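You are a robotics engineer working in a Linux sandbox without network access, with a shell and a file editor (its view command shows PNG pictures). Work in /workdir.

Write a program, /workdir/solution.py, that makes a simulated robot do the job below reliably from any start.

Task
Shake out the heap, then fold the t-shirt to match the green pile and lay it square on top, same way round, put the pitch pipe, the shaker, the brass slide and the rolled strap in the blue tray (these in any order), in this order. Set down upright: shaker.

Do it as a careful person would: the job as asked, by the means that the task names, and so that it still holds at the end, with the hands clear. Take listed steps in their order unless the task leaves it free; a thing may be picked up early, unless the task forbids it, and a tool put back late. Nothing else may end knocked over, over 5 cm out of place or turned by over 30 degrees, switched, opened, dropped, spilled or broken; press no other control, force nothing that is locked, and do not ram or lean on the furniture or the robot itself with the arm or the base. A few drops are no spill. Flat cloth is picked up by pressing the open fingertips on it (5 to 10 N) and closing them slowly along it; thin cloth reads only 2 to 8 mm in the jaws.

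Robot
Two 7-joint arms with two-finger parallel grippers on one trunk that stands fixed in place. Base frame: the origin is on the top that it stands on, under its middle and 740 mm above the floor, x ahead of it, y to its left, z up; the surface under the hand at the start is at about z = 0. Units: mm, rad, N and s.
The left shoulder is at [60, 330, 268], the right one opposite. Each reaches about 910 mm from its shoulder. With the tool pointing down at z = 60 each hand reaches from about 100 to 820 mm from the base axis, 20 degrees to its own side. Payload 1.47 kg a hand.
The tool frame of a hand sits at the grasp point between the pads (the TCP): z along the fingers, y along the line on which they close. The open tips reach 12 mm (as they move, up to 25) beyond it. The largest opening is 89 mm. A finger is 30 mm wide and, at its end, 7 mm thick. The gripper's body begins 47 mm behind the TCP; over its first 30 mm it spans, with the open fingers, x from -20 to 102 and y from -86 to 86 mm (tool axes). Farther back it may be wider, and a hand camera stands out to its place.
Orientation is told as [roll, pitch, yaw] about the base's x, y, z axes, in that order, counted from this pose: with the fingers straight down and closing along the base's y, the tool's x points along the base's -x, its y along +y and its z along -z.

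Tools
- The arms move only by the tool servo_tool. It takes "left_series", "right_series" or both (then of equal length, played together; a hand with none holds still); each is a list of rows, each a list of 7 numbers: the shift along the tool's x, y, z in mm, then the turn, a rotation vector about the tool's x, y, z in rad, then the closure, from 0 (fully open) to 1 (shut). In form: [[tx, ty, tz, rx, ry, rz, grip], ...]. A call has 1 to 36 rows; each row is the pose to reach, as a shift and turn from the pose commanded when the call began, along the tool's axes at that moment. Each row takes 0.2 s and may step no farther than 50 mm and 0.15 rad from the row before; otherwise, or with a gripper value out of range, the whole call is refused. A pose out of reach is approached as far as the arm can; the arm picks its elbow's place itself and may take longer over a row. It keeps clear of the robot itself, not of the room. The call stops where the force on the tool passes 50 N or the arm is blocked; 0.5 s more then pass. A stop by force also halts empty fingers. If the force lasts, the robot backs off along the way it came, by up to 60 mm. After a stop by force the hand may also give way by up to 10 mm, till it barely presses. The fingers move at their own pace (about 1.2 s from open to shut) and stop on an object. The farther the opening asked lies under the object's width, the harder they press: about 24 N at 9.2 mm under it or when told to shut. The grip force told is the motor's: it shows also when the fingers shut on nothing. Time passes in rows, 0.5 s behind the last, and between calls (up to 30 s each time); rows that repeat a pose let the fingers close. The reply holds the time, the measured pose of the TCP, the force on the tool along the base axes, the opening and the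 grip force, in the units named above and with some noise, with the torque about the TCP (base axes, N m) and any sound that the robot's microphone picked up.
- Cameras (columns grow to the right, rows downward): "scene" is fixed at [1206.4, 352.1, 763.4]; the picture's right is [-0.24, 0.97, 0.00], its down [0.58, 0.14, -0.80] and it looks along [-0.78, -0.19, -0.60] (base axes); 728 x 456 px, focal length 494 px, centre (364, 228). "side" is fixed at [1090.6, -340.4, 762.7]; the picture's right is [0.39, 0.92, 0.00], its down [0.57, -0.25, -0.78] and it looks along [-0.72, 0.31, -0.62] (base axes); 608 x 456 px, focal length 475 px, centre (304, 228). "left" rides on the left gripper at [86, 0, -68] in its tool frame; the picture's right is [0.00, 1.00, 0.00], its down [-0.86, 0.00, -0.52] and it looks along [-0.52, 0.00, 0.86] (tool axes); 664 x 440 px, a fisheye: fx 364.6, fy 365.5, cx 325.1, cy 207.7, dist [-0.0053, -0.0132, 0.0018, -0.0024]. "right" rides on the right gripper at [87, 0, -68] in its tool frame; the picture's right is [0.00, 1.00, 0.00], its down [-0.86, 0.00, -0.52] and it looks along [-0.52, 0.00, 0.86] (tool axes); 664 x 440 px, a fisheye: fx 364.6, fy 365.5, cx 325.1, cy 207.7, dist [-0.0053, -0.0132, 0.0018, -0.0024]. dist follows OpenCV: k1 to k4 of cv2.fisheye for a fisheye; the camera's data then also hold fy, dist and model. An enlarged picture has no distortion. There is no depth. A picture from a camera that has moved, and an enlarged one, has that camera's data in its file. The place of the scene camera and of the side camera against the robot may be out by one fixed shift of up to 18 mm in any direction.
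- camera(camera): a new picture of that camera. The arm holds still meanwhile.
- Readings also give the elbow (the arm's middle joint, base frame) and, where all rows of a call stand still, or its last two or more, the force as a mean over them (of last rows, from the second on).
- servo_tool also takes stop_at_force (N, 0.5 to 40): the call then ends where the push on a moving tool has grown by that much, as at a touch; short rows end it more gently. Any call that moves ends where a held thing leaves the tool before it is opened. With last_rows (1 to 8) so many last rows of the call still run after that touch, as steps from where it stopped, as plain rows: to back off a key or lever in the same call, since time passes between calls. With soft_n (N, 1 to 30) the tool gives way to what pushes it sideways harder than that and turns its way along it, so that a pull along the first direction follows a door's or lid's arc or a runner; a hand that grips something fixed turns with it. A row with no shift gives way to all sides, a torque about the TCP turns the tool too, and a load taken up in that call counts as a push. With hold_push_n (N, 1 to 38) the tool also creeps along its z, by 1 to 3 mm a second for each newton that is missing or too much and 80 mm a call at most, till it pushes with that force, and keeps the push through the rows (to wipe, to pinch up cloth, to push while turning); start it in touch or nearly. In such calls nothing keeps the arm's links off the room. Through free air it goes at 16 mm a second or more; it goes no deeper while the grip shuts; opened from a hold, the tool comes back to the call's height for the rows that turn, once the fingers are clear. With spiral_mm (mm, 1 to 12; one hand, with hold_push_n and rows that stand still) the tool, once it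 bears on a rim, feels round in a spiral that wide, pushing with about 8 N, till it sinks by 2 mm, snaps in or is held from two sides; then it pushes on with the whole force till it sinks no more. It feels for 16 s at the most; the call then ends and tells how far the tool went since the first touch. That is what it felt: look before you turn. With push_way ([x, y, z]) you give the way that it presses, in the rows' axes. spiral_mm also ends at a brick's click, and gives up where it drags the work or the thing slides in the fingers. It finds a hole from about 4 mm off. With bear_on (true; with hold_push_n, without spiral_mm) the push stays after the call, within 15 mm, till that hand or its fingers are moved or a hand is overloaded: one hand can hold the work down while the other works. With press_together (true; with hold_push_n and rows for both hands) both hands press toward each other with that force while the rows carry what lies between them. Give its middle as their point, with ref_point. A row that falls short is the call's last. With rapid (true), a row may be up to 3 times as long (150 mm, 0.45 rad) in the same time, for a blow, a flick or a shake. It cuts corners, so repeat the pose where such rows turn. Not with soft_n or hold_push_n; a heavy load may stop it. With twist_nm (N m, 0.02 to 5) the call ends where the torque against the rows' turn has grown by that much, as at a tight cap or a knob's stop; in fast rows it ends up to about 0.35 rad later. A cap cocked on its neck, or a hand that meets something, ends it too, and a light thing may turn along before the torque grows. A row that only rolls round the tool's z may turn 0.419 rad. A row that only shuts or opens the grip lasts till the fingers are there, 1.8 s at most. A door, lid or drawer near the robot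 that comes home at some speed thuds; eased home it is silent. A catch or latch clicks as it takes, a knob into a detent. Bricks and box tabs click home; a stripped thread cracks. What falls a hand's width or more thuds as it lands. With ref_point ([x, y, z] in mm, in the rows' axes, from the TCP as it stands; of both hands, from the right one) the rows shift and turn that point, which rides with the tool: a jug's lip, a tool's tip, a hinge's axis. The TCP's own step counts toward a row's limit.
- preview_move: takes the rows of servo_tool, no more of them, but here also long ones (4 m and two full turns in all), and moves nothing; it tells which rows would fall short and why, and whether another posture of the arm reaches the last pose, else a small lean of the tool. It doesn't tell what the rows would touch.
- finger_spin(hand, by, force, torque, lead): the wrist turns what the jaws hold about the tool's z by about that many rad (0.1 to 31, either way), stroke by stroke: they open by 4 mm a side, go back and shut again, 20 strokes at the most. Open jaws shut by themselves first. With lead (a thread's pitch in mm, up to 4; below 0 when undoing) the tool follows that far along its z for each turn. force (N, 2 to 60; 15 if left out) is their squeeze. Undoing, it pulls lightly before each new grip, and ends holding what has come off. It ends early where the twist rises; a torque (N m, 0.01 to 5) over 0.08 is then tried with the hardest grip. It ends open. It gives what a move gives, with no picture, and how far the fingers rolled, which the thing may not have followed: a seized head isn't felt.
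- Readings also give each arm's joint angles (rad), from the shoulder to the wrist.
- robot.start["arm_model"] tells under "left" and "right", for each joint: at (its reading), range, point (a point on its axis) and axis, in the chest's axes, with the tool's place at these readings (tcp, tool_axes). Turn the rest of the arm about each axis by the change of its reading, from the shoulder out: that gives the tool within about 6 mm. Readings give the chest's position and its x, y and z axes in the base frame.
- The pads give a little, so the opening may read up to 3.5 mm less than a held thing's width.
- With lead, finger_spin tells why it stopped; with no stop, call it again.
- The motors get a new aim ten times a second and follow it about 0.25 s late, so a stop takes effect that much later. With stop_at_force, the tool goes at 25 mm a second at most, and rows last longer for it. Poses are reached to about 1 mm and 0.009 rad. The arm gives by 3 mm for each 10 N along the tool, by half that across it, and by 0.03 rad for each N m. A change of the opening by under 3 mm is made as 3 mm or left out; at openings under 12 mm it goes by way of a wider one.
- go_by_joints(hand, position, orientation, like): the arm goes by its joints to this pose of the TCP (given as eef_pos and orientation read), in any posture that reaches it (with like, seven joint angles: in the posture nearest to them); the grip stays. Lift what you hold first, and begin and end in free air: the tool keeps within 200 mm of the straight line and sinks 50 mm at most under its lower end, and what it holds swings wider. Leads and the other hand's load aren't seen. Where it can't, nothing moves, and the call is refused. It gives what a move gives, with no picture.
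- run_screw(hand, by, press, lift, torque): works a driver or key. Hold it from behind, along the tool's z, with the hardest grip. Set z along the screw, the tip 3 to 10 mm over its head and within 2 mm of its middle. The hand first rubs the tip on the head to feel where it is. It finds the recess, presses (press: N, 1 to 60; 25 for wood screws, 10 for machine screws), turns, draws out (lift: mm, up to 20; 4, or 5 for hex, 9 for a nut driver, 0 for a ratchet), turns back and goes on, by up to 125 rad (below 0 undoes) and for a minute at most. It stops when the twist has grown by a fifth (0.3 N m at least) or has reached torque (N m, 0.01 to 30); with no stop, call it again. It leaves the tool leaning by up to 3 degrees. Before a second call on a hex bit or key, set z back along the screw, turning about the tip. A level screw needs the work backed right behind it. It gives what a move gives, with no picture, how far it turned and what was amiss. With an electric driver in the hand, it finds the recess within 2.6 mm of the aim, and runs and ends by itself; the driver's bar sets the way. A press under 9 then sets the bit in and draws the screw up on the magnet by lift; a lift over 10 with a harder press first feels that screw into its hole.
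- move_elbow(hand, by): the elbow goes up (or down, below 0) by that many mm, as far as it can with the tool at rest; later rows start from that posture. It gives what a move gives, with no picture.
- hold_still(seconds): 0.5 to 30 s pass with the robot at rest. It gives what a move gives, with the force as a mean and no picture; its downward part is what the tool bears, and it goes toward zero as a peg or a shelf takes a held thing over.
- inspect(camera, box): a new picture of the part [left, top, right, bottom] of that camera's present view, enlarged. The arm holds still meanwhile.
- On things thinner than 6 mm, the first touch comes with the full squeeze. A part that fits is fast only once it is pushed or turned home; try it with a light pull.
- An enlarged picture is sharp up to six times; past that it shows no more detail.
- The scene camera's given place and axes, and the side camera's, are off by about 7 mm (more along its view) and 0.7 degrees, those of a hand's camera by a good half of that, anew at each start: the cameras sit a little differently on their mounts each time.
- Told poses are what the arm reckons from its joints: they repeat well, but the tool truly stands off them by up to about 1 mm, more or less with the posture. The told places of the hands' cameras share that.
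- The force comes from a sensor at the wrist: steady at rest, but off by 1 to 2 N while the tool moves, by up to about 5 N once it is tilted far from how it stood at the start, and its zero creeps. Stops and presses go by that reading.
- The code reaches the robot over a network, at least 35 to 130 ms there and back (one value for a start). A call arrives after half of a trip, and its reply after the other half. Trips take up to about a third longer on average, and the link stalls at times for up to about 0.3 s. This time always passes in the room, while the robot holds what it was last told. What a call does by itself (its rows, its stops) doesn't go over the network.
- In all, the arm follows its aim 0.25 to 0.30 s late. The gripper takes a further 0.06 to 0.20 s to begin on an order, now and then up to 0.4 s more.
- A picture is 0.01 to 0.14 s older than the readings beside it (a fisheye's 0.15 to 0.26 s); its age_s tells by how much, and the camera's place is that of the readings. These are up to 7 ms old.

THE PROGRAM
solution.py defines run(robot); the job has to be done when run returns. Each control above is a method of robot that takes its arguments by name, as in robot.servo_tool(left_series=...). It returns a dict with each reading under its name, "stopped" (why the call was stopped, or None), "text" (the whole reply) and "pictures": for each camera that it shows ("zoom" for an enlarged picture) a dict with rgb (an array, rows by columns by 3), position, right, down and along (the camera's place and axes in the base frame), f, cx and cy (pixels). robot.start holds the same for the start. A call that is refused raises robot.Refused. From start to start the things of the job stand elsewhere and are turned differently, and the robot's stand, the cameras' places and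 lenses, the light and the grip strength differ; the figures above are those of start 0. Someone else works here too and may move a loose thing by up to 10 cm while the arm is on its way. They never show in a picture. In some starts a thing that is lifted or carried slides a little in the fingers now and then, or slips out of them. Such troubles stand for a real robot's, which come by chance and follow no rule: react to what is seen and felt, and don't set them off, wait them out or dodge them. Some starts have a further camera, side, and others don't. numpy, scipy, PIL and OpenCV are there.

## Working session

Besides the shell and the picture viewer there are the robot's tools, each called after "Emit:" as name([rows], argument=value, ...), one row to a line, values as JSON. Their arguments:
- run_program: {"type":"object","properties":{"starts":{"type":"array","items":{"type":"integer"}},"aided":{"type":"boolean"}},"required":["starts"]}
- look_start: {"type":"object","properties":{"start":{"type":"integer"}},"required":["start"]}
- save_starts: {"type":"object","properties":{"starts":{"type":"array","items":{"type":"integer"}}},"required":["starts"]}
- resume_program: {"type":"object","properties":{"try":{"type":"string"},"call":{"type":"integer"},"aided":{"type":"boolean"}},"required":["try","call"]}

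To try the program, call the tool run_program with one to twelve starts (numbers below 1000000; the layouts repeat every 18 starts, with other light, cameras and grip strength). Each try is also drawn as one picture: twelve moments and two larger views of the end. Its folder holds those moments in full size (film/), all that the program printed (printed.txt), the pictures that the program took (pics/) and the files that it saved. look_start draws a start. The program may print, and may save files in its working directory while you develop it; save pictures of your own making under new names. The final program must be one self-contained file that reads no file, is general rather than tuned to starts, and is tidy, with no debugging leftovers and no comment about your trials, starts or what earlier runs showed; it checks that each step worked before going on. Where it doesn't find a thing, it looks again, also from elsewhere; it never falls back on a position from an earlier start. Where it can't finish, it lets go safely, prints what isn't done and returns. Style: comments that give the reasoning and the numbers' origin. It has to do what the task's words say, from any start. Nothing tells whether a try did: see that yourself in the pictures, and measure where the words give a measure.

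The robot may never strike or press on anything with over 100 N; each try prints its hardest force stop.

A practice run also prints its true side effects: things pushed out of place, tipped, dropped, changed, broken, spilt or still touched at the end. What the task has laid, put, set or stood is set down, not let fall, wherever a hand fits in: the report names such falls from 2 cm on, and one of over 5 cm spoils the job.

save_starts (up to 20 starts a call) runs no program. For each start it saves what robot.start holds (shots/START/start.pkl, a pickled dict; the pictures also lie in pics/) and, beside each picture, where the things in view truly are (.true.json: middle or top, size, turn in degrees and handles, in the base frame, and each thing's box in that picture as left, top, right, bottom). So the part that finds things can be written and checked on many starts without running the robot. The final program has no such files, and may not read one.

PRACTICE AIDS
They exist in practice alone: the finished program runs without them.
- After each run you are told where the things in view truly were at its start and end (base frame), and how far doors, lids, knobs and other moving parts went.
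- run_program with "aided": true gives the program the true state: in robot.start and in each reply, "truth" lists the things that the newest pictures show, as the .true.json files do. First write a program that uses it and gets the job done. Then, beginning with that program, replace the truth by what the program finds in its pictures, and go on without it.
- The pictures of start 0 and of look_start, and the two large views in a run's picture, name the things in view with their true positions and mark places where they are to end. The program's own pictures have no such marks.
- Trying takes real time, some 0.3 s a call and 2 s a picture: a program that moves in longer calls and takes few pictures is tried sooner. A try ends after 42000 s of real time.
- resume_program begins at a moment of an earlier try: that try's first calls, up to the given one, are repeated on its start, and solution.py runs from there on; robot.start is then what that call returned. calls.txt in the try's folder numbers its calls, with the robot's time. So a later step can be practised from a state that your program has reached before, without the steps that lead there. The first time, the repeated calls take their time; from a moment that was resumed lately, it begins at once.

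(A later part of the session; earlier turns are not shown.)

Emit:
run_program(starts=[126,127,128,129,130,132,133,135,136,137,138,142], aided=true)

```text
start 126: the program ran to its end; ended at 273 s after 243 calls; force stops 0; side effects: none; picture: runs/014_start126/film.png
truly, at the start (base frame, mm): green t-shirt middle [620.0, -364.0, 34.0], its own corners (two of the hem, then the upper outer ends) [[551.0, -367.0, 2.0], [607.0, -366.0, 1.0], [652.0, -457.0, 1.0], [558.0, -285.0, 5.0]], the middle of its top edge [712.0, -367.0, 2.0], 21% lying open; pitch pipe middle [236.0, 471.0, 9.0], turned -90.0 degrees; lesson box top [454.0, 430.0, 4.0], turned -92.0 degrees; shaker middle [219.0, 401.0, 26.0], turned -100.0 degrees; brass slide middle [298.0, 468.0, 25.0], turned -85.0 degrees; rolled strap middle [320.0, 367.0, 20.0], turned -90.0 degrees
truly, at the end (base frame, mm): green t-shirt middle [314.0, -262.0, 62.0], its own corners (two of the hem, then the upper outer ends) [[380.0, -190.0, 69.0], [410.0, -245.0, 59.0], [282.0, -250.0, 58.0], [314.0, -279.0, 67.0]], the middle of its top edge [409.0, -206.0, 53.0], 28% lying open; pitch pipe middle [494.0, 451.0, 13.0], turned -107.0 degrees; lesson box top [454.0, 429.0, 4.0], turned -92.0 degrees; shaker middle [423.0, 394.0, 30.0], turned -100.0 degrees; brass slide middle [491.0, 386.0, 29.0], turned -87.0 degrees; rolled strap middle [420.0, 460.0, 24.0], turned -92.0 degrees; blue tray middle [454.0, 429.0, 18.0], turned -92.0 degrees

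start 127: the program crashed; ended at 184 s after 128 calls; force stops 0; side effects: none; picture: runs/014_start127/film.png
truly, at the start (base frame, mm): green t-shirt middle [577.0, -372.0, 34.0], its own corners (two of the hem, then the upper outer ends) [[508.0, -367.0, 2.0], [563.0, -372.0, 1.0], [598.0, -468.0, 1.0], [524.0, -286.0, 5.0]], the middle of its top edge [667.0, -385.0, 2.0], 21% lying open; pitch pipe middle [184.0, 424.0, 9.0], turned -102.0 degrees; lesson box top [398.0, 416.0, 4.0], turned -87.0 degrees; shaker middle [175.0, 321.0, 26.0], turned -107.0 degrees; brass slide middle [259.0, 407.0, 25.0], turned -60.0 degrees; rolled strap middle [256.0, 332.0, 20.0], turned -99.0 degrees
truly, at the end (base frame, mm): green t-shirt middle [297.0, -328.0, 62.0], its own corners (two of the hem, then the upper outer ends) [[403.0, -292.0, 64.0], [385.0, -384.0, 61.0], [313.0, -337.0, 61.0], [283.0, -286.0, 62.0]], the middle of its top edge [399.0, -335.0, 61.0], 30% lying open; pitch pipe middle [184.0, 424.0, 9.0], turned -102.0 degrees; lesson box top [398.0, 416.0, 4.0], turned -87.0 degrees; shaker middle [175.0, 321.0, 26.0], turned -107.0 degrees; brass slide middle [259.0, 407.0, 25.0], turned -60.0 degrees; rolled strap middle [256.0, 332.0, 20.0], turned -99.0 degrees; folded green t-shirt middle [289.0, -328.0, 39.0], turned -97.0 degrees; folded green t-shirt middle [288.0, -331.0, 18.0], turned -100.0 degrees; shirt board middle [287.0, -324.0, 4.0], turned -98.0 degrees; mailer leaflet middle [410.0, -320.0, -182.0], turned 0.0 degrees; tape echo leaflet middle [410.0, -123.0, -182.0], turned 0.0 degrees
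Traceback (most recent call last):
  File "solution.py", line 1186, in run
    left_out = fill_tray(arms, hand_at(about), about + [50, 0])
  File "solution.py", line 1102, in fill_tray
    tray, things = survey_things(arms, hand, about)
                   ~~~~~~~~~~~~~^^^^^^^^^^^^^^^^^^^
  File "solution.py", line 994, in survey_things
    raise Trouble("the tray was not found")
<run_path>.Trouble: the tray was not found

start 128: the program ran to its end; ended at 273 s after 249 calls; force stops 0; side effects: none; picture: runs/014_start128/film.png
truly, at the start (base frame, mm): green t-shirt middle [562.0, -426.0, 34.0], its own corners (two of the hem, then the upper outer ends) [[493.0, -426.0, 2.0], [549.0, -427.0, 1.0], [590.0, -520.0, 1.0], [504.0, -344.0, 5.0]], the middle of its top edge [654.0, -432.0, 2.0], 21% lying open; pitch pipe middle [190.0, 268.0, 9.0], turned -87.0 degrees; lesson box top [400.0, 269.0, 4.0], turned -88.0 degrees; shaker middle [174.0, 188.0, 26.0], turned -91.0 degrees; brass slide middle [271.0, 268.0, 25.0], turned -67.0 degrees; rolled strap middle [254.0, 175.0, 20.0], turned -98.0 degrees; blue tray middle [400.0, 269.0, 18.0], turned -88.0 degrees; napkin middle [582.0, 262.0, 18.0], its own corners [[606.0, 371.0, 1.0], [562.0, 289.0, 2.0], [546.0, 130.0, 1.0], [634.0, 239.0, 1.0]], 26% lying open; folded green t-shirt middle [291.0, -470.0, 39.0], turned -87.0 degrees
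truly, at the end (base frame, mm): green t-shirt middle [282.0, -474.0, 64.0], its own corners (two of the hem, then the upper outer ends) [[345.0, -438.0, 56.0], [361.0, -529.0, 57.0], [286.0, -480.0, 55.0], [289.0, -400.0, 68.0]], the middle of its top edge [406.0, -478.0, 51.0], 30% lying open; pitch pipe middle [434.0, 297.0, 13.0], turned -85.0 degrees; lesson box top [401.0, 268.0, 4.0], turned -88.0 degrees; shaker middle [362.0, 235.0, 30.0], turned -89.0 degrees; brass slide middle [439.0, 227.0, 29.0], turned -65.0 degrees; rolled strap middle [361.0, 295.0, 24.0], turned -97.0 degrees; folded green t-shirt middle [291.0, -470.0, 39.0], turned -87.0 degrees; folded green t-shirt middle [291.0, -466.0, 18.0], turned -90.0 degrees; shirt board middle [289.0, -468.0, 4.0], turned -88.0 degrees

start 129: the program ran to its end; ended at 272 s after 181 calls; force stops 0; side effects: none; picture: runs/014_start129/film.png
truly, at the start (base frame, mm): green t-shirt middle [639.0, -255.0, 34.0], its own corners (two of the hem, then the upper outer ends) [[570.0, -252.0, 2.0], [625.0, -255.0, 1.0], [662.0, -351.0, 1.0], [584.0, -170.0, 5.0]], the middle of its top edge [730.0, -266.0, 2.0], 21% lying open; pitch pipe middle [240.0, 508.0, 9.0], turned -89.0 degrees; lesson box top [446.0, 490.0, 4.0], turned -94.0 degrees; shaker middle [228.0, 420.0, 26.0], turned -106.0 degrees; brass slide middle [314.0, 516.0, 25.0], turned -103.0 degrees; rolled strap middle [313.0, 421.0, 20.0], turned -98.0 degrees; folded green t-shirt middle [362.0, -249.0, 39.0], turned -85.0 degrees; folded green t-shirt middle [363.0, -243.0, 18.0], turned -87.0 degrees
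truly, at the end (base frame, mm): green t-shirt middle [307.0, -210.0, 56.0], its own corners (two of the hem, then the upper outer ends) [[304.0, -78.0, 11.0], [353.0, -118.0, 18.0], [302.0, -254.0, 81.0], [242.0, -151.0, 46.0]], the middle of its top edge [400.0, -244.0, 51.0], 29% lying open; pitch pipe middle [483.0, 514.0, 13.0], turned -90.0 degrees; lesson box top [446.0, 489.0, 4.0], turned -94.0 degrees; shaker middle [405.0, 458.0, 30.0], turned -110.0 degrees; brass slide middle [480.0, 445.0, 29.0], turned -113.0 degrees; rolled strap middle [411.0, 523.0, 24.0], turned -103.0 degrees; blue tray middle [446.0, 489.0, 18.0], turned -94.0 degrees

start 130: the program ran to its end; ended at 278 s after 192 calls; force stops 0; side effects: none; picture: runs/014_start130/film.png
truly, at the start (base frame, mm): green t-shirt middle [633.0, -293.0, 34.0], its own corners (two of the hem, then the upper outer ends) [[564.0, -286.0, 2.0], [620.0, -292.0, 1.0], [652.0, -389.0, 1.0], [581.0, -206.0, 5.0]], the middle of its top edge [723.0, -306.0, 2.0], 21% lying open; pitch pipe middle [228.0, 506.0, 9.0], turned -77.0 degrees; lesson box top [439.0, 499.0, 4.0], turned -90.0 degrees; shaker middle [239.0, 416.0, 26.0], turned -61.0 degrees; brass slide middle [305.0, 524.0, 25.0], turned -86.0 degrees; rolled strap middle [309.0, 445.0, 20.0], turned -87.0 degrees; blue tray middle [439.0, 499.0, 18.0], turned -90.0 degrees; napkin middle [632.0, 512.0, 18.0], its own corners [[656.0, 621.0, 1.0], [612.0, 539.0, 2.0], [596.0, 380.0, 1.0], [684.0, 489.0, 1.0]], 26% lying open; folded green t-shirt middle [335.0, -202.0, 39.0], turned -110.0 degrees; folded green t-shirt middle [333.0, -196.0, 18.0], turned -112.0 degrees
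truly, at the end (base frame, mm): green t-shirt middle [326.0, -141.0, 60.0], its own corners (two of the hem, then the upper outer ends) [[410.0, -131.0, 59.0], [390.0, -31.0, 16.0], [301.0, -223.0, 51.0], [361.0, -182.0, 60.0]], the middle of its top edge [398.0, -246.0, 51.0], 28% lying open; pitch pipe middle [474.0, 530.0, 13.0], turned -77.0 degrees; lesson box top [439.0, 502.0, 4.0], turned -90.0 degrees; shaker middle [403.0, 470.0, 30.0], turned -61.0 degrees; brass slide middle [475.0, 460.0, 29.0], turned -86.0 degrees; rolled strap middle [399.0, 535.0, 24.0], turned -87.0 degrees; blue tray middle [439.0, 502.0, 18.0], turned -90.0 degrees
Trying again: the shaker was missed

start 132: the program ran to its end; ended at 294 s after 209 calls; force stops 0; side effects: none; picture: runs/014_start132/film.png
truly, at the start (base frame, mm): green t-shirt middle [625.0, -397.0, 34.0], its own corners (two of the hem, then the upper outer ends) [[556.0, -387.0, 2.0], [612.0, -396.0, 1.0], [640.0, -493.0, 1.0], [577.0, -307.0, 5.0]], the middle of its top edge [715.0, -415.0, 2.0], 21% lying open; pitch pipe middle [227.0, 416.0, 9.0], turned -84.0 degrees; lesson box top [455.0, 426.0, 4.0], turned -92.0 degrees; shaker middle [223.0, 335.0, 26.0], turned -95.0 degrees; brass slide middle [316.0, 393.0, 25.0], turned -101.0 degrees; rolled strap middle [313.0, 331.0, 20.0], turned -83.0 degrees; blue tray middle [455.0, 426.0, 18.0], turned -92.0 degrees; napkin middle [632.0, 412.0, 18.0], its own corners [[656.0, 521.0, 1.0], [612.0, 439.0, 2.0], [596.0, 280.0, 1.0], [684.0, 389.0, 1.0]], 26% lying open; folded green t-shirt middle [316.0, -309.0, 39.0], turned -77.0 degrees
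truly, at the end (base frame, mm): green t-shirt middle [327.0, -311.0, 61.0], its own corners (two of the hem, then the upper outer ends) [[412.0, -223.0, 60.0], [420.0, -317.0, 58.0], [331.0, -327.0, 54.0], [343.0, -265.0, 62.0]], the middle of its top edge [427.0, -293.0, 57.0], 30% lying open; pitch pipe middle [489.0, 457.0, 13.0], turned -116.0 degrees; lesson box top [456.0, 428.0, 4.0], turned -91.0 degrees; shaker middle [416.0, 396.0, 30.0], turned -83.0 degrees; brass slide middle [490.0, 387.0, 29.0], turned -40.0 degrees; rolled strap middle [415.0, 457.0, 24.0], turned -84.0 degrees; blue tray middle [456.0, 428.0, 18.0], turned -91.0 degrees; folded green t-shirt middle [316.0, -309.0, 39.0], turned -78.0 degrees
Trying again: the shaker was missed

start 133: the program ran to its end; ended at 296 s after 222 calls; force stops 0; side effects: none; picture: runs/014_start133/film.png
truly, at the start (base frame, mm): green t-shirt middle [568.0, -67.0, 34.0], its own corners (two of the hem, then the upper outer ends) [[499.0, -64.0, 2.0], [554.0, -67.0, 1.0], [592.0, -162.0, 1.0], [512.0, 17.0, 5.0]], the middle of its top edge [659.0, -77.0, 2.0], 21% lying open; pitch pipe middle [198.0, 662.0, 9.0], turned -78.0 degrees; lesson box top [395.0, 679.0, 4.0], turned -90.0 degrees; shaker middle [172.0, 573.0, 26.0], turned -104.0 degrees; brass slide middle [264.0, 651.0, 25.0], turned -73.0 degrees; rolled strap middle [256.0, 580.0, 20.0], turned -93.0 degrees; folded green t-shirt middle [275.0, -93.0, 39.0], turned -94.0 degrees; folded green t-shirt middle [273.0, -93.0, 18.0], turned -96.0 degrees; shirt board middle [272.0, -89.0, 4.0], turned -95.0 degrees
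truly, at the end (base frame, mm): green t-shirt middle [233.0, -64.0, 56.0], its own corners (two of the hem, then the upper outer ends) [[263.0, 51.0, 10.0], [300.0, 6.0, 59.0], [195.0, -105.0, 74.0], [209.0, -14.0, 62.0]], the middle of its top edge [342.0, -93.0, 61.0], 32% lying open; pitch pipe middle [429.0, 715.0, 13.0], turned -79.0 degrees; lesson box top [395.0, 685.0, 4.0], turned -90.0 degrees; shaker middle [357.0, 653.0, 22.0], turned 90.0 degrees; brass slide middle [430.0, 646.0, 29.0], turned -73.0 degrees; rolled strap middle [356.0, 720.0, 24.0], turned -93.0 degrees; blue tray middle [395.0, 685.0, 18.0], turned -90.0 degrees; napkin middle [582.0, 662.0, 18.0], its own corners [[606.0, 771.0, 1.0], [562.0, 689.0, 2.0], [546.0, 530.0, 1.0], [634.0, 639.0, 1.0]], 26% lying open
Trying again: the fingers met something beside the shaker
Trying again: a move was stopped: stopped in row 5 (left hand): the held thing left the tool; the commanded pose is now the measured one
Trying again: a move was stopped: stopped in row 5 (left hand): the held thing left the tool; the commanded pose is now the measured one

start 135: the program ran to its end; ended at 287 s after 251 calls; force stops 0; side effects: none; picture: runs/014_start135/film.png
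truly, at the start (base frame, mm): green t-shirt middle [640.0, -380.0, 34.0], its own corners (two of the hem, then the upper outer ends) [[571.0, -383.0, 2.0], [627.0, -382.0, 1.0], [671.0, -474.0, 1.0], [579.0, -300.0, 5.0]], the middle of its top edge [732.0, -383.0, 2.0], 21% lying open; pitch pipe middle [218.0, 320.0, 9.0], turned -78.0 degrees; lesson box top [455.0, 287.0, 4.0], turned -90.0 degrees; shaker middle [229.0, 235.0, 26.0], turned -66.0 degrees; brass slide middle [337.0, 302.0, 25.0], turned -101.0 degrees; rolled strap middle [330.0, 239.0, 20.0], turned -92.0 degrees; blue tray middle [455.0, 287.0, 18.0], turned -90.0 degrees; napkin middle [632.0, 312.0, 18.0], its own corners [[656.0, 421.0, 1.0], [612.0, 339.0, 2.0], [596.0, 180.0, 1.0], [684.0, 289.0, 1.0]], 26% lying open
truly, at the end (base frame, mm): green t-shirt middle [278.0, -427.0, 55.0], its own corners (two of the hem, then the upper outer ends) [[339.0, -442.0, 58.0], [345.0, -504.0, 55.0], [283.0, -425.0, 66.0], [312.0, -289.0, 10.0]], the middle of its top edge [381.0, -458.0, 51.0], 34% lying open; pitch pipe middle [493.0, 313.0, 13.0], turned -78.0 degrees; lesson box top [455.0, 287.0, 4.0], turned -90.0 degrees; shaker middle [421.0, 253.0, 30.0], turned -65.0 degrees; brass slide middle [492.0, 243.0, 29.0], turned 172.0 degrees; rolled strap middle [419.0, 317.0, 24.0], turned -92.0 degrees; folded green t-shirt middle [316.0, -446.0, 39.0], turned -110.0 degrees; folded green t-shirt middle [314.0, -439.0, 18.0], turned -113.0 degrees; shirt board middle [314.0, -442.0, 4.0], turned -112.0 degrees

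start 136: the program ran to its end; ended at 276 s after 209 calls; force stops 0; side effects: none; picture: runs/014_start136/film.png
truly, at the start (base frame, mm): green t-shirt middle [617.0, -477.0, 34.0], its own corners (two of the hem, then the upper outer ends) [[548.0, -483.0, 2.0], [604.0, -479.0, 1.0], [653.0, -568.0, 1.0], [551.0, -401.0, 5.0]], the middle of its top edge [709.0, -475.0, 2.0], 21% lying open; pitch pipe middle [241.0, 303.0, 9.0], turned -80.0 degrees; lesson box top [445.0, 314.0, 4.0], turned -88.0 degrees; shaker middle [244.0, 231.0, 26.0], turned -81.0 degrees; brass slide middle [309.0, 314.0, 25.0], turned -85.0 degrees; rolled strap middle [319.0, 214.0, 20.0], turned -84.0 degrees; blue tray middle [445.0, 314.0, 18.0], turned -88.0 degrees; napkin middle [632.0, 312.0, 18.0], its own corners [[656.0, 421.0, 1.0], [612.0, 339.0, 2.0], [596.0, 180.0, 1.0], [684.0, 289.0, 1.0]], 26% lying open; folded green t-shirt middle [330.0, -397.0, 39.0], turned -84.0 degrees; folded green t-shirt middle [330.0, -390.0, 18.0], turned -87.0 degrees; shirt board middle [327.0, -394.0, 4.0], turned -85.0 degrees
truly, at the end (base frame, mm): green t-shirt middle [303.0, -371.0, 52.0], its own corners (two of the hem, then the upper outer ends) [[273.0, -176.0, 22.0], [394.0, -263.0, 24.0], [268.0, -524.0, 1.0], [292.0, -411.0, 84.0]], the middle of its top edge [406.0, -405.0, 51.0], 39% lying open; pitch pipe middle [479.0, 342.0, 13.0], turned -79.0 degrees; lesson box top [444.0, 316.0, 4.0], turned -89.0 degrees; shaker middle [408.0, 281.0, 30.0], turned -80.0 degrees; brass slide middle [481.0, 273.0, 29.0], turned -83.0 degrees; rolled strap middle [404.0, 347.0, 24.0], turned -83.0 degrees; folded green t-shirt middle [330.0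, -397.0, 39.0], turned -84.0 degrees; folded green t-shirt middle [330.0, -390.0, 18.0], turned -87.0 degrees; shirt board middle [327.0, -394.0, 4.0], turned -85.0 degrees

start 137: the program ran to its end; ended at 294 s after 242 calls; force stops 0; side effects: none; picture: runs/014_start137/film.png
truly, at the start (base frame, mm): green t-shirt middle [634.0, -483.0, 34.0], its own corners (two of the hem, then the upper outer ends) [[565.0, -480.0, 2.0], [620.0, -483.0, 1.0], [656.0, -579.0, 1.0], [579.0, -398.0, 5.0]], the middle of its top edge [725.0, -494.0, 2.0], 21% lying open; pitch pipe middle [235.0, 297.0, 9.0], turned -84.0 degrees; lesson box top [450.0, 324.0, 4.0], turned -94.0 degrees; shaker middle [236.0, 231.0, 26.0], turned -95.0 degrees; brass slide middle [330.0, 327.0, 25.0], turned -102.0 degrees; rolled strap middle [302.0, 221.0, 20.0], turned -75.0 degrees; blue tray middle [450.0, 324.0, 18.0], turned -94.0 degrees
truly, at the end (base frame, mm): green t-shirt middle [352.0, -480.0, 62.0], its own corners (two of the hem, then the upper outer ends) [[477.0, -436.0, 66.0], [451.0, -549.0, 55.0], [328.0, -480.0, 61.0], [332.0, -426.0, 66.0]], the middle of its top edge [448.0, -504.0, 64.0], 29% lying open; pitch pipe middle [491.0, 348.0, 13.0], turned -87.0 degrees; lesson box top [450.0, 324.0, 4.0], turned -94.0 degrees; shaker middle [413.0, 290.0, 30.0], turned -68.0 degrees; brass slide middle [485.0, 279.0, 29.0], turned -106.0 degrees; rolled strap middle [415.0, 356.0, 24.0], turned -77.0 degrees; folded green t-shirt middle [347.0, -467.0, 39.0], turned -96.0 degrees; folded green t-shirt middle [345.0, -469.0, 18.0], turned -98.0 degrees; shirt board middle [344.0, -464.0, 4.0], turned -97.0 degrees
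Trying again: the fingers met something beside the rolled strap

start 138: the program ran to its end; ended at 283 s after 197 calls; force stops 0; side effects: none; picture: runs/014_start138/film.png
truly, at the start (base frame, mm): green t-shirt middle [631.0, -441.0, 34.0], its own corners (two of the hem, then the upper outer ends) [[561.0, -439.0, 2.0], [617.0, -441.0, 1.0], [655.0, -536.0, 1.0], [574.0, -357.0, 5.0]], the middle of its top edge [722.0, -450.0, 2.0], 21% lying open; pitch pipe middle [237.0, 366.0, 9.0], turned -86.0 degrees; lesson box top [448.0, 352.0, 4.0], turned -89.0 degrees; shaker middle [231.0, 289.0, 26.0], turned -111.0 degrees; brass slide middle [298.0, 380.0, 25.0], turned -57.0 degrees; rolled strap middle [306.0, 287.0, 20.0], turned -67.0 degrees; blue tray middle [448.0, 352.0, 18.0], turned -89.0 degrees; napkin middle [632.0, 362.0, 18.0], its own corners [[656.0, 471.0, 1.0], [612.0, 389.0, 2.0], [596.0, 230.0, 1.0], [684.0, 339.0, 1.0]], 26% lying open
truly, at the end (base frame, mm): green t-shirt middle [331.0, -386.0, 60.0], its own corners (two of the hem, then the upper outer ends) [[435.0, -326.0, 59.0], [444.0, -407.0, 58.0], [340.0, -359.0, 64.0], [295.0, -363.0, 70.0]], the middle of its top edge [419.0, -336.0, 60.0], 31% lying open; pitch pipe middle [485.0, 384.0, 13.0], turned -114.0 degrees; lesson box top [449.0, 354.0, 4.0], turned -89.0 degrees; shaker middle [414.0, 320.0, 30.0], turned -110.0 degrees; brass slide middle [486.0, 319.0, 29.0], turned -56.0 degrees; rolled strap middle [411.0, 384.0, 24.0], turned -66.0 degrees; folded green t-shirt middle [331.0, -386.0, 39.0], turned -67.0 degrees; folded green t-shirt middle [328.0, -384.0, 18.0], turned -69.0 degrees; shirt board middle [327.0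, -384.0, 4.0], turned -68.0 degrees

start 142: the program ran to its end; ended at 289 s after 201 calls; force stops 0; side effects: none; picture: runs/014_start142/film.png
truly, at the start (base frame, mm): green t-shirt middle [524.0, -496.0, 34.0], its own corners (two of the hem, then the upper outer ends) [[455.0, -494.0, 2.0], [511.0, -496.0, 1.0], [550.0, -591.0, 1.0], [467.0, -413.0, 5.0]], the middle of its top edge [616.0, -504.0, 2.0], 21% lying open; pitch pipe middle [135.0, 216.0, 9.0], turned -98.0 degrees; lesson box top [347.0, 190.0, 4.0], turned -94.0 degrees; shaker middle [149.0, 149.0, 26.0], turned -82.0 degrees; brass slide middle [220.0, 204.0, 25.0], turned -91.0 degrees; rolled strap middle [218.0, 113.0, 20.0], turned -82.0 degrees; blue tray middle [347.0, 190.0, 18.0], turned -94.0 degrees; napkin middle [532.0, 212.0, 18.0], its own corners [[556.0, 321.0, 1.0], [512.0, 239.0, 2.0], [496.0, 80.0, 1.0], [584.0, 189.0, 1.0]], 26% lying open
truly, at the end (base frame, mm): green t-shirt middle [240.0, -575.0, 64.0], its own corners (two of the hem, then the upper outer ends) [[320.0, -583.0, 59.0], [325.0, -624.0, 60.0], [258.0, -617.0, 62.0], [242.0, -522.0, 65.0]], the middle of its top edge [340.0, -608.0, 52.0], 28% lying open; pitch pipe middle [392.0, 212.0, 13.0], turned -86.0 degrees; lesson box top [347.0, 190.0, 4.0], turned -94.0 degrees; shaker middle [316.0, 154.0, 30.0], turned -85.0 degrees; brass slide middle [384.0, 145.0, 29.0], turned -94.0 degrees; rolled strap middle [315.0, 221.0, 24.0], turned -86.0 degrees; folded green t-shirt middle [243.0, -573.0, 39.0], turned -110.0 degrees; folded green t-shirt middle [241.0, -566.0, 18.0], turned -113.0 degrees; shirt board middle [241.0, -569.0, 4.0], turned -111.0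 degrees
Not done: the shirt is not folded onto the pile; the pile was not found again
```

```bash
cd /workdir && for s in 126 127 128 129 130 132 133 135 136 137 138 142; do echo "=== $s"; grep -E "^(BENCH|SPREAD|BODY|hem corner|sleeve|half|HOLD|NO HOLD|MISSED|PACKET|transfer|LAID|FAILED|TROUBLE|LEFT OUT)" runs/014_start$s/log.txt | cut -c1-260; done
```

```text
=== 126
BENCH Box(centre=array([ 315.02, -245.48]), axis=array([0.95, 0.31]), length=211.1099044048645, width=175.21177403688708) 48.599999999999994 117.35896706590233 716.0
SPREAD None 27660.612075983547 17:35:32
SPREAD (array([598.  , 311.81]), array([625.58,   1.58])) 93435.25230412392 17:53:50
BODY Box(centre=array([471.26, 120.44]), axis=array([ 1.  , -0.01]), length=433.2432863127561, width=321.6922109853318) 18:04:33
hem corner 1 -4.524617611949225 162.76643465135504
hem corner -1 -2.780876457078705 -156.11074590112037
sleeve 1 [140.52 197.2 ] 206.5021318720539
sleeve -1 [ 141.06 -199.66] 211.40786777043365
hem corner 1 9.468607271887379 93.67759818614404
hem corner -1 14.996239405347666 -79.10789377998121
half Box(centre=array([482.77, 120.31]), axis=array([ 1.  , -0.01]), length=434.484948599099, width=321.6922109853318) 32.66782045948344 1.7348602106299609 -47.932960248853476
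HOLD 0.04 (-1, 0.15, 0) 0.04 (-1, 0.15, 0)
PACKET Box(centre=array([592.66, 113.96]), axis=array([ 1.  , -0.01]), length=215.7418004668932, width=206.05068339958413) 18:37:00
transfer Box(centre=array([592.66, 113.96]), axis=array([ 1.  , -0.01]), length=215.7418004668932, width=206.05068339958413) 34 163.7418004668932 [666.53 113.15] [ 368.4  -226.78]
HOLD 0.14 (1, 0.45, 0) 0.04 (-1, 0.15, 0)
LAID Box(centre=array([ 321.64, -254.71]), axis=array([0.86, 0.5 ]), length=215.40843236920887, width=209.59733580036732) [-116.38 -130.87] [117.39  86.03] Box(centre=array([ 315.66, -245.22]), axis=array([0.94, 0.33]), length=211.64613072321498, width=175.040
LEFT OUT []
=== 127
BENCH Box(centre=array([ 287.59, -327.33]), axis=array([ 0.99, -0.12]), length=218.0023113498333, width=181.92595305632292) 48.5 41.11882418971692 678.0
SPREAD None 29902.389352237806 17:35:22
SPREAD (array([575.94, 252.06]), array([625.14, -54.86])) 93501.45491862737 17:51:31
BODY Box(centre=array([445.4 ,  47.41]), axis=array([ 1.  , -0.01]), length=425.61499939941996, width=318.0557469592154) 18:02:07
hem corner 1 -4.061133087076087 158.95660691895822
hem corner -1 4.062444099865104 -156.4793522609322
sleeve 1 [139.92 184.78] 188.70047116187402
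sleeve -1 [ 140.64 -205.24] 215.3179941400768
hem corner 1 6.530644726980626 97.07225610244218
hem corner -1 15.925682095416164 -85.67898346774707
half Box(centre=array([457.31,  47.28]), axis=array([ 1.  , -0.01]), length=433.4095381449106, width=318.0557469592154) 31.748786045302268 16.595084554756 -32.15370149054627
HOLD 0.04 (-1, 0.15, 0) 0.04 (-1, 0.15, 0)
PACKET Box(centre=array([570.56,  41.59]), axis=array([ 1.  , -0.01]), length=202.03878801986195, width=215.0996195071748) 18:26:26
transfer Box(centre=array([570.56,  41.59]), axis=array([ 1.  , -0.01]), length=202.03878801986195, width=215.0996195071748) 22 162.03878801986195 [491.55  42.48] [ 226.1  -321.63]
HOLD 0.04 (-1, 0.15, 0) 0.11 (-1, 0.3, 0)
LAID Box(centre=array([ 306.91, -318.58]), axis=array([ 0.99, -0.14]), length=243.33348362293282, width=264.63122376029844) [-104.76 -118.36] [138.2  147.12] Box(centre=array([ 286.8 , -327.94]), axis=array([ 0.99, -0.1 ]), length=219.27312442675012, width=181
=== 128
BENCH Box(centre=array([ 288.93, -467.86]), axis=array([1.  , 0.06]), length=216.76151667568888, width=179.25586694976977) 48.900000000000006 -106.8299546267491 662.0
SPREAD None 29349.831517384853 17:36:13
SPREAD (array([626.  ,  41.75]), array([ 622.  , -267.62])) 99480.39512506058 17:55:28
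BODY Box(centre=array([ 424.02, -102.36]), axis=array([ 1., -0.]), length=435.6226282622031, width=321.5193638987158) 18:10:15
hem corner 1 -7.58057092642801 162.31265635446047
hem corner -1 -5.171980818094028 -158.2629365091667
sleeve 1 [109.73 162.91] 176.4836558842771
sleeve -1 [ 121.81 -176.28] 200.90163129021042
hem corner 1 11.910679879138968 91.19697136889002
hem corner -1 12.897172285808836 -96.35689897272586
half Box(centre=array([ 438.49, -102.42]), axis=array([ 1., -0.]), length=432.6086396358211, width=321.5193638987158) 25.289930159128517 14.914393715556685 -27.375536443571832
HOLD 0.04 (-1, 0.15, 0) 0.04 (-1, 0.15, 0)
MISSED PINCH ['left']
MISSED PINCH ['left']
PACKET Box(centre=array([556.16, -95.89]), axis=array([ 1., -0.]), length=222.13303011793454, width=207.028476232184) 18:44:18
transfer Box(centre=array([556.16, -95.89]), axis=array([ 1., -0.]), length=222.13303011793454, width=207.028476232184) 22 182.13303011793454 [467.09 -95.52] [ 218.46 -472.54]
HOLD 0.09 (-1, 0.3, 0) 0.04 (-1, 0.15, 0)
LAID Box(centre=array([ 299.98, -475.87]), axis=array([ 1.  , -0.03]), length=231.50839583048509, width=206.38454382922265) [-105.51 -113.61] [124.48 103.53] Box(centre=array([ 289.43, -468.78]), axis=array([1.  , 0.05]), length=216.65371553929955, width=179.9
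LEFT OUT []
=== 129
BENCH Box(centre=array([ 358.32, -249.83]), axis=array([0.99, 0.1 ]), length=216.78090680892979, width=179.64162930023386) 46.8 115.7521542693089 736.0
SPREAD None 28954.537989825476 17:35:30
SPREAD (array([639.25, 252.75]), array([620.  , -53.34])) 93784.02512662282 17:52:22
BODY Box(centre=array([471.15, 116.19]), axis=array([ 1.  , -0.02]), length=428.80955866273194, width=315.3684657461681) 18:03:01
hem corner 1 -7.998191087519871 160.9684700692991
hem corner -1 2.783367136242049 -152.12395164750322
sleeve 1 [109.96 169.23] 173.22225402905443
sleeve -1 [ 110.35 -166.8 ] 184.8021005816636
hem corner 1 8.241319598635442 90.0604749619543
hem corner -1 9.783899540029523 -86.47056740768447
half Box(centre=array([482.01, 116.03]), axis=array([ 1.  , -0.02]), length=426.79127483722806, width=315.3684657461681) 27.227237790372897 20.77053878063151 -23.456699009741385
HOLD 0.04 (-1, 0.15, 0) 0.04 (-1, 0.15, 0)
PACKET Box(centre=array([612.81, 108.72]), axis=array([ 1.  , -0.02]), length=229.50446119030408, width=230.6487519028497) 18:35:28
transfer Box(centre=array([612.81, 108.72]), axis=array([ 1.  , -0.02]), length=229.50446119030408, width=230.6487519028497) 58.258357027905106 153.24610416239898 [669.3  107.86] [ 397.56 -245.93]
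HOLD 0.04 (-1, 0.15, 0) 0.04 (-1, 0.15, 0)
LAID Box(centre=array([ 331.68, -205.66]), axis=array([0.99, 0.11]), length=256.1260163371022, width=265.7396165671589) [-152.33  -86.8 ] [105.02 178.16] Box(centre=array([ 359.24, -249.55]), axis=array([1.  , 0.09]), length=218.16090107933087, width=179.79171
LEFT OUT []
=== 130
BENCH Box(centre=array([ 329.65, -199.89]), axis=array([ 0.95, -0.32]), length=216.74250796981596, width=179.25160170174502) 47.900000000000006 166.23509590983318 732.0
SPREAD None 29296.87851849757 17:35:22
SPREAD (array([608.  , 353.48]), array([637.93,  55.93])) 91799.728608237 17:50:25
BODY Box(centre=array([474.15, 172.32]), axis=array([ 1., -0.]), length=424.4969648173264, width=307.1130077965605) 18:00:41
sleeve 1 [117.38 184.46] 184.46216427038314
sleeve -1 [ 139.88 -177.49] 177.4875185539832
hem corner 1 1.3107246710364109 129.34713639207786
hem corner -1 -42.94574477514345 -154.8407651020356
half Box(centre=array([483.41, 172.3 ]), axis=array([ 1., -0.]), length=422.52872676794624, width=307.1130077965605) 34.7264509554538 24.956289171685683 -26.770161783768117
HOLD 0.04 (-1, 0.15, 0) 0.13 (-1, 0.42, 0)
MISSED PINCH ['left']
PACKET Box(centre=array([584.5 , 155.57]), axis=array([ 1., -0.]), length=197.10215185771494, width=248.80766360818174) 18:30:54
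transfer Box(centre=array([584.5 , 155.57]), axis=array([ 1., -0.]), length=197.10215185771494, width=248.80766360818174) 34 145.10215185771494 [649.05 155.42] [ 375.98 -215.66]
HOLD 0.04 (-1, 0.15, 0) 0.09 (-1, 0.3, 0)
LAID Box(centre=array([ 333.46, -172.2 ]), axis=array([ 1.  , -0.04]), length=228.23073705169955, width=265.6699198476636) [-136.44  -85.35] [105.47 166.55] Box(centre=array([ 331.88, -200.76]), axis=array([ 0.95, -0.32]), length=217.66643414840036, width=179.
TROUBLE the shaker was missed
LEFT OUT []
=== 132
BENCH Box(centre=array([ 314.46, -309.17]), axis=array([0.97, 0.23]), length=211.0846607560593, width=174.94652757078853) 48.400000000000006 64.77382283486696 722.0
SPREAD None 27776.585795705207 17:35:25
SPREAD (array([646.  , 209.61]), array([637.92, -90.08])) 93177.03979073536 17:50:44
BODY Box(centre=array([471.77,  68.27]), axis=array([ 1.  , -0.03]), length=422.4563680172376, width=311.64313179378235) 18:04:21
sleeve 1 [140.14 188.8 ] 188.797897350883
sleeve -1 [ 139.69 -186.77] 186.76526187310157
hem corner 1 -35.02881830373414 144.76525602877294
MISSED PINCH ['left']
hem corner -1 -14.619425386205393 -121.91157158884182
half Box(centre=array([480.04,  68.04]), axis=array([ 1.  , -0.03]), length=422.2435868595941, width=311.64313179378235) 32.13286055057057 13.925734652524511 -35.20712589804606
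HOLD 0.04 (-1, 0.15, 0) 0.04 (-1, 0.15, 0)
MISSED PINCH ['left']
PACKET Box(centre=array([597.21,  73.32]), axis=array([ 1.  , -0.03]), length=213.86280730168522, width=210.14093482791532) 18:41:17
transfer Box(centre=array([597.21,  73.32]), axis=array([ 1.  , -0.03]), length=213.86280730168522, width=210.14093482791532) 22 173.86280730168522 [512.32  75.72] [ 250.24 -325.03]
HOLD 0.04 (-1, 0.15, 0) 0.04 (-1, 0.15, 0)
LAID Box(centre=array([ 318.46, -309.47]), axis=array([0.98, 0.21]), length=218.24794974711116, width=216.1600534595775) [-107.78 -109.74] [113.31 106.13] Box(centre=array([ 315.27, -309.16]), axis=array([0.97, 0.24]), length=211.9163215722291, width=174.58810
TROUBLE the shaker was missed
LEFT OUT []
=== 133
BENCH Box(centre=array([273.23, -92.59]), axis=array([ 1.  , -0.06]), length=219.85753631880445, width=182.84263322726028) 44.900000000000006 270.324964355357 666.0
SPREAD None 29683.05971219836 17:36:26
SPREAD (array([558.  , 479.38]), array([601.61, 172.  ])) 89206.40591513022 17:48:28
BODY Box(centre=array([435.71, 273.94]), axis=array([ 1.  , -0.01]), length=424.5930609404702, width=314.44248685829166) 17:59:35
hem corner 1 -11.346181993328855 159.97475608285953
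hem corner -1 1.7159516378986268 -153.09927671480486
sleeve 1 [124.69 173.91] 181.9215507997844
sleeve -1 [ 124.15 -186.13] 194.11329449481994
hem corner 1 6.512170346859989 98.98706462241486
hem corner -1 12.280389907605525 -83.79795203693398
half Box(centre=array([447.32, 273.78]), axis=array([ 1.  , -0.01]), length=425.3978463967341, width=314.44248685829166) 28.235697549085984 28.31722624087479 -16.918471308211195
HOLD 0.14 (1, 0.45, 0) 0.2 (1, 0.6, 0)
PACKET Box(centre=array([572.31, 268.42]), axis=array([ 1.  , -0.01]), length=215.2681618462031, width=209.2781407088813) 18:29:25
transfer Box(centre=array([572.31, 268.42]), axis=array([ 1.  , -0.01]), length=215.2681618462031, width=209.2781407088813) 45.988451918053045 151.27970992815006 [633.95 267.6 ] [313.31 -96.56]
HOLD 0.04 (-1, 0.15, 0) 0.18 (1, 0.6, 0)
LAID Box(centre=array([266.13, -61.57]), axis=array([0.98, 0.22]), length=231.58048696943513, width=275.7412612908608) [-143.88 -104.11] [109.94 165.02] Box(centre=array([269.73, -94.08]), axis=array([ 1.  , -0.06]), length=220.203275417513, width=181.25505217
TROUBLE the fingers met something beside the shaker
TROUBLE a move was stopped: stopped in row 5 (left hand): the held thing left the tool; the commanded pose is now the measured one
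TROUBLE a move was stopped: stopped in row 5 (left hand): the held thing left the tool; the commanded pose is now the measured one
LEFT OUT []
=== 135
BENCH Box(centre=array([ 312.08, -443.6 ]), axis=array([ 0.94, -0.35]), length=216.38811458535145, width=179.1317043668681) 48.099999999999994 -56.60189832076202 740.0
SPREAD None 29060.026862422004 17:36:23
SPREAD (array([655.49,  78.51]), array([ 638.  , -231.82])) 98183.88059081387 17:49:52
BODY Box(centre=array([466., -56.]), axis=array([ 1., -0.]), length=427.9999750076328, width=320.0208575499423) 18:00:21
hem corner 1 -1.5635722519789965 159.5634902630557
hem corner -1 2.007218835735358 -155.99285715056055
sleeve 1 [125.15 179.  ] 186.36233040960792
sleeve -1 [ 125.27 -191.  ] 204.83362931556692
hem corner 1 13.147143923826263 82.852819442821
hem corner -1 15.05386974383822 -94.9461694839032
half Box(centre=array([477., -56.]), axis=array([ 1., -0.]), length=433.99999491557924, width=320.0208575499423) 28.999948204797107 12.776234255123654 -33.22371394967345
HOLD 0.04 (-1, 0.15, 0) 0.04 (-1, 0.15, 0)
PACKET Box(centre=array([603.5, -63. ]), axis=array([ 1., -0.]), length=221.00006754224893, width=216.00001526801532) 18:34:27
transfer Box(centre=array([603.5, -63. ]), axis=array([ 1., -0.]), length=221.00006754224893, width=216.00001526801532) 46.000004271660686 157.00006327058824 [668. -63.] [ 356.45 -461.43]
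HOLD 0.22 (1, 0.6, 0) 0.04 (-1, 0.15, 0)
LAID Box(centre=array([ 308.76, -431.51]), axis=array([ 0.95, -0.32]), length=228.84285618021607, width=270.65435330217423) [-123.66 -126.5 ] [104.87 145.74] Box(centre=array([ 312.83, -445.3 ]), axis=array([ 0.94, -0.35]), length=216.85353231853549, width=179
LEFT OUT []
=== 136
BENCH Box(centre=array([ 327.37, -396.39]), axis=array([0.99, 0.12]), length=215.93851187629323, width=178.41399924430613) 44.900000000000006 -42.225324189179375 718.0
SPREAD None 28514.578441272955 17:35:24
SPREAD None 34934.727551064454 17:41:21
SPREAD (array([655.73, 102.27]), array([ 641.83, -208.  ])) 98305.46401124093 17:57:37
BODY Box(centre=array([473.43, -40.71]), axis=array([ 1.  , -0.01]), length=429.6177565430241, width=317.7739093934353) 18:13:45
sleeve 1 [116.98 203.78] 203.78329152200806
sleeve -1 [ 124.82 -192.94] 192.94274468993697
hem corner 1 -25.577061996686865 144.6906238695298
hem corner -1 -43.40037381238622 -150.19316005503808
half Box(centre=array([484.39, -40.86]), axis=array([ 1.  , -0.01]), length=435.28241476615443, width=317.7739093934353) 31.44046849747346 10.594608986432036 -37.845859511041425
HOLD 0.04 (-1, 0.15, 0) 0.04 (-1, 0.15, 0)
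PACKET Box(centre=array([598.85, -34.99]), axis=array([ 1.  , -0.01]), length=214.30352497287294, width=201.50627371580777) 18:40:09
transfer Box(centre=array([598.85, -34.99]), axis=array([ 1.  , -0.01]), length=214.30352497287294, width=201.50627371580777) 34 162.30352497287294 [671.99 -35.99] [ 381.63 -390.98]
HOLD 0.04 (-1, 0.15, 0) 0.04 (-1, 0.15, 0)
LAID Box(centre=array([ 314.19, -380.02]), axis=array([ 0.84, -0.55]), length=277.6342840400242, width=268.620514869323) [-125.99 -124.39] [107.29 202.82] Box(centre=array([ 326.78, -396.76]), axis=array([0.99, 0.1 ]), length=215.9481757588709, width=179.44928
LEFT OUT []
=== 137
BENCH Box(centre=array([ 341.67, -465.25]), axis=array([ 1.  , -0.08]), length=217.55344266150996, width=179.55468995760538) 48.3 -102.04482484269772 734.0
SPREAD None 29334.91013939306 17:36:08
SPREAD None 35000.44318345096 17:41:40
SPREAD (array([656.  ,  47.89]), array([ 645.69, -262.  ])) 101669.70082041353 17:55:56
BODY Box(centre=array([ 470.16, -100.44]), axis=array([ 1.  , -0.04]), length=431.9389491706484, width=315.6173725827656) 18:03:24
hem corner 1 -15.654163209067946 161.55670734226976
hem corner -1 -1.9909984206112483 -149.36800411610633
sleeve 1 [124.32 170.32] 178.2715390655026
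sleeve -1 [ 133.83 -190.48] 209.8791777007539
hem corner 1 3.868754764352076 93.10751407645277
hem corner -1 11.007685812461915 -85.6046873490553
half Box(centre=array([ 480.69, -100.81]), axis=array([ 1.  , -0.04]), length=429.84861130950594, width=315.6173725827656) 21.84482502005295 19.258274013513983 -19.58655100653897
HOLD 0.06 (-1, 0.15, 0) 0.04 (-1, 0.15, 0)
PACKET Box(centre=array([588.34, -94.66]), axis=array([ 1.  , -0.04]), length=226.7195982764161, width=231.61274827787548) 18:35:23
transfer Box(centre=array([588.34, -94.66]), axis=array([ 1.  , -0.04]), length=226.7195982764161, width=231.61274827787548) 22 186.7195982764161 [497.03 -91.44] [ 268.55 -458.89]
HOLD 0.09 (-1, 0.3, 0) 0.04 (-1, 0.15, 0)
LAID Box(centre=array([ 355.15, -480.15]), axis=array([ 0.99, -0.1 ]), length=230.4835108052646, width=211.79990635011694) [-100.35 -120.1 ] [130.95  91.71] Box(centre=array([ 341.62, -465.36]), axis=array([ 1.  , -0.09]), length=218.09715672765583, width=179.
TROUBLE the fingers met something beside the rolled strap
LEFT OUT []
=== 138
BENCH Box(centre=array([ 329.75, -384.24]), axis=array([0.91, 0.41]), length=212.56380343584775, width=174.65293753491028) 48.7 4.206690704525727 728.0
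SPREAD None 27919.353381440043 17:36:25
SPREAD None 33104.87310951762 17:42:17
SPREAD (array([643.76, 154.  ]), array([ 636.  , -155.48])) 96484.63419591973 17:56:01
BODY Box(centre=array([469.27,   2.69]), axis=array([ 1.  , -0.01]), length=429.46657776885445, width=311.19938073919684) 18:05:15
hem corner 1 -9.797102737315413 163.4159461069015
hem corner -1 -2.1626767968391505 -150.2308654738446
sleeve 1 [148.37 199.64] 199.63782598328856
sleeve -1 [ 141.53 -192.42] 217.71297401717123
hem corner 1 5.696690574643782 98.86782553009554
hem corner -1 9.454990713695508 -85.83127739206937
half Box(centre=array([478.37,   2.6 ]), axis=array([ 1.  , -0.01]), length=435.6846771298087, width=311.19938073919684) 29.77180499953525 3.4429297418868146 -43.328875257648434
HOLD 0.04 (-1, 0.15, 0) 0.04 (-1, 0.15, 0)
PACKET Box(centre=array([599.39,   4.74]), axis=array([ 1.  , -0.01]), length=224.04019958692788, width=223.25145729068447) 18:32:52
transfer Box(centre=array([599.39,   4.74]), axis=array([ 1.  , -0.01]), length=224.04019958692788, width=223.25145729068447) 22 184.04019958692788 [509.37   5.66] [ 264.27 -414.2 ]
HOLD 0.54 (1, 0.45, -0.4) 0.04 (-1, 0.15, 0)
LAID Box(centre=array([ 335.83, -382.52]), axis=array([0.95, 0.32]), length=220.253448326627, width=239.78323927277103) [-106.6  -116.91] [113.65 125.9 ] Box(centre=array([ 330.21, -385.23]), axis=array([0.92, 0.4 ]), length=211.94497823009556, width=175.57999
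LEFT OUT []
=== 142
BENCH Box(centre=array([ 240.66, -571.68]), axis=array([ 0.94, -0.33]), length=217.3545968064239, width=180.45357418356184) 47.7 -185.73684860787864 622.0
SPREAD None 29564.407286918256 17:36:29
SPREAD (array([586.  , -29.04]), array([ 592.  , -333.59])) 101322.84914075003 17:53:22
BODY Box(centre=array([ 388.57, -189.23]), axis=array([1.  , 0.01]), length=434.51702933856865, width=323.10782425638405) 18:03:21
sleeve 1 [125.57 191.17] 191.17392275411916
sleeve -1 [ 124.48 -186.59] 186.59293588814296
hem corner 1 -35.53639857570886 142.454173708235
hem corner -1 -35.46802865605582 -148.86746720619703
half Box(centre=array([ 409.51, -188.96]), axis=array([1.  , 0.01]), length=436.51863288618824, width=323.10782425638405) 26.972483190031483 12.190560726659555 -31.781922463371927
HOLD 0.04 (-1, 0.15, 0) 0.53 (-1, 0.42, 0.4)
PACKET Box(centre=array([ 528.71, -184.56]), axis=array([1.  , 0.01]), length=223.31370622158198, width=203.0342804710616) 18:33:36
transfer Box(centre=array([ 528.71, -184.56]), axis=array([1.  , 0.01]), length=223.31370622158198, width=203.0342804710616) 22 183.31370622158198 [ 439.06 -185.72] [ 173.11 -547.97]
HOLD 0.31 (1, 0.45, 0) 0.04 (-1, 0.15, 0)
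FAILED the pile was not found again
LEFT OUT []
```

```bash
cd /workdir && ls runs/014_start126 runs/014_start126/pics | head -100; cat dev/mont.py
```

```text
runs/014_start126:
calls.txt
film
film.png
k01_things.jpg
k02_things.jpg
k03_near.jpg
k04_tips.jpg
k05_spread.jpg
k06_spread.jpg
k07_fold.jpg
k08_fold.jpg
k09_near.jpg
k10_near.jpg
k11_near.jpg
k12_things.jpg
k13_things.jpg
k14_things.jpg
k15_things.jpg
k16_things.jpg
k17_things.jpg
k18_things.jpg
k19_things.jpg
log.txt
pics
printed.txt
solution.py

runs/014_start126/pics:
000_left.json
000_left.png
000_right.json
000_right.png
000_scene.json
000_scene.png
000_side.json
000_side.png
002_right.json
002_right.png
005_left.json
005_left.png
007_right.json
007_right.png
008_left.json
008_left.png
011_right.json
011_right.png
012_left.json
012_left.png
014_right.json
014_right.png
015_left.json
015_left.png
018_right.json
018_right.png
019_left.json
019_left.png
024_right.json
024_right.png
026_right.json
026_right.png
028_right.json
028_right.png
040_scene.json
040_scene.png
045_left.json
045_left.png
059_left.json
059_left.png
075_left.json
075_left.png
090_left.json
090_left.png
115_left.json
115_left.png
118_right.json
118_right.png
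139_scene.json
139_scene.png
142_right.json
142_right.png
143_zoom.json
143_zoom.png
145_left.json
145_left.png
149_left.json
149_left.png
159_left.json
159_left.png
162_left.json
162_left.png
172_left.json
172_left.png
175_left.json
175_left.png
205_left.json
205_left.png
215_left.json
215_left.png
217_left.json
import sys,cv2,numpy as np
# usage: mont.py out cols width files...
out,cols,w=sys.argv[1],int(sys.argv[2]),int(sys.argv[3])
ims=[]
for f in sys.argv[4:]:
    im=cv2.imread(f); im=cv2.resize(im,(w,int(im.shape[0]*w/im.shape[1])),interpolation=cv2.INTER_AREA)
    cv2.putText(im,f.split('/')[-1][:-4],(3,14),0,0.5,(0,255,255),1); ims.append(im)
rows=[]
for i in range(0,len(ims),cols):
    r=ims[i:i+cols]; h=max(x.shape[0] for x in r)
    r=[cv2.copyMakeBorder(x,0,h-x.shape[0],0,0,0) for x in r]+[np.zeros((h,w,3),np.uint8)]*(cols-len(r))
    rows.append(np.hstack(r))
cv2.imwrite(out,np.vstack(rows))
```

```bash
cd /workdir && cat > dev/stages.py <<'EOF'
"""usage: stages.py run out starts... : per start a row: spread, folds, packet, laid (cropped at the same scale)"""
import sys,re,glob,cv2,numpy as np
run,out=sys.argv[1],sys.argv[2]
rows=[]
for s in sys.argv[3:]:
    d=f'runs/{run}_start{s}'
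    log=open(d+'/log.txt').read().split('\n')
    sk=[]
    for l in log:
        m=re.match(r'SKETCH (\d+) (\w+) \[\s*([-\d.]+)\s+([-\d.]+)\s*\] \((\d+), (\d+)\)',l)
        if m: sk.append((int(m[1]),m[2],float(m[3]),float(m[4]),int(m[5]),int(m[6])))
    sk=[k for k in sk if k[1] not in('things','tips')]
    last=max(i for i,k in enumerate(sk) if k[1]=='spread')
    sk=sk[last:]
    ims=[]
    for n,name,x0,y0,h,w in sk:
        im=cv2.imread(f'{d}/k{n:02d}_{name}.jpg')
        yel=(im[...,0]<90)&(im[...,1]>200)&(im[...,2]>200)
        r,c=np.nonzero(yel)
        if len(r)==0: continue
        cy,cx=(r.min()+r.max())//2,(c.min()+c.max())//2
        H=250; W=250 if name in('spread',) else 170
        im=cv2.copyMakeBorder(im,H,H,W,W,0)[cy:cy+2*H,cx:cx+2*W]
        im=np.clip(im*1.35,0,255).astype(np.uint8)
        cv2.putText(im,f'{s} {n} {name}',(3,16),0,0.6,(255,255,255),2)
        ims.append(im)
    rows.append(np.hstack(ims))
W=max(r.shape[1] for r in rows)
im=np.vstack([cv2.copyMakeBorder(r,0,0,0,W-r.shape[1],0) for r in rows])
k=min(1,2000/W); cv2.imwrite(out,cv2.resize(im,None,fx=k,fy=k,interpolation=cv2.INTER_AREA))
EOF
python3 dev/stages.py 014 viz/s1.jpg 126 127 128 && python3 dev/stages.py 014 viz/s2.jpg 129 133 135 && python3 dev/stages.py 014 viz/s3.jpg 137 138 130 && python3 dev/stages.py 014 viz/s4.jpg 132 136 142
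```

```text
(no output)
```

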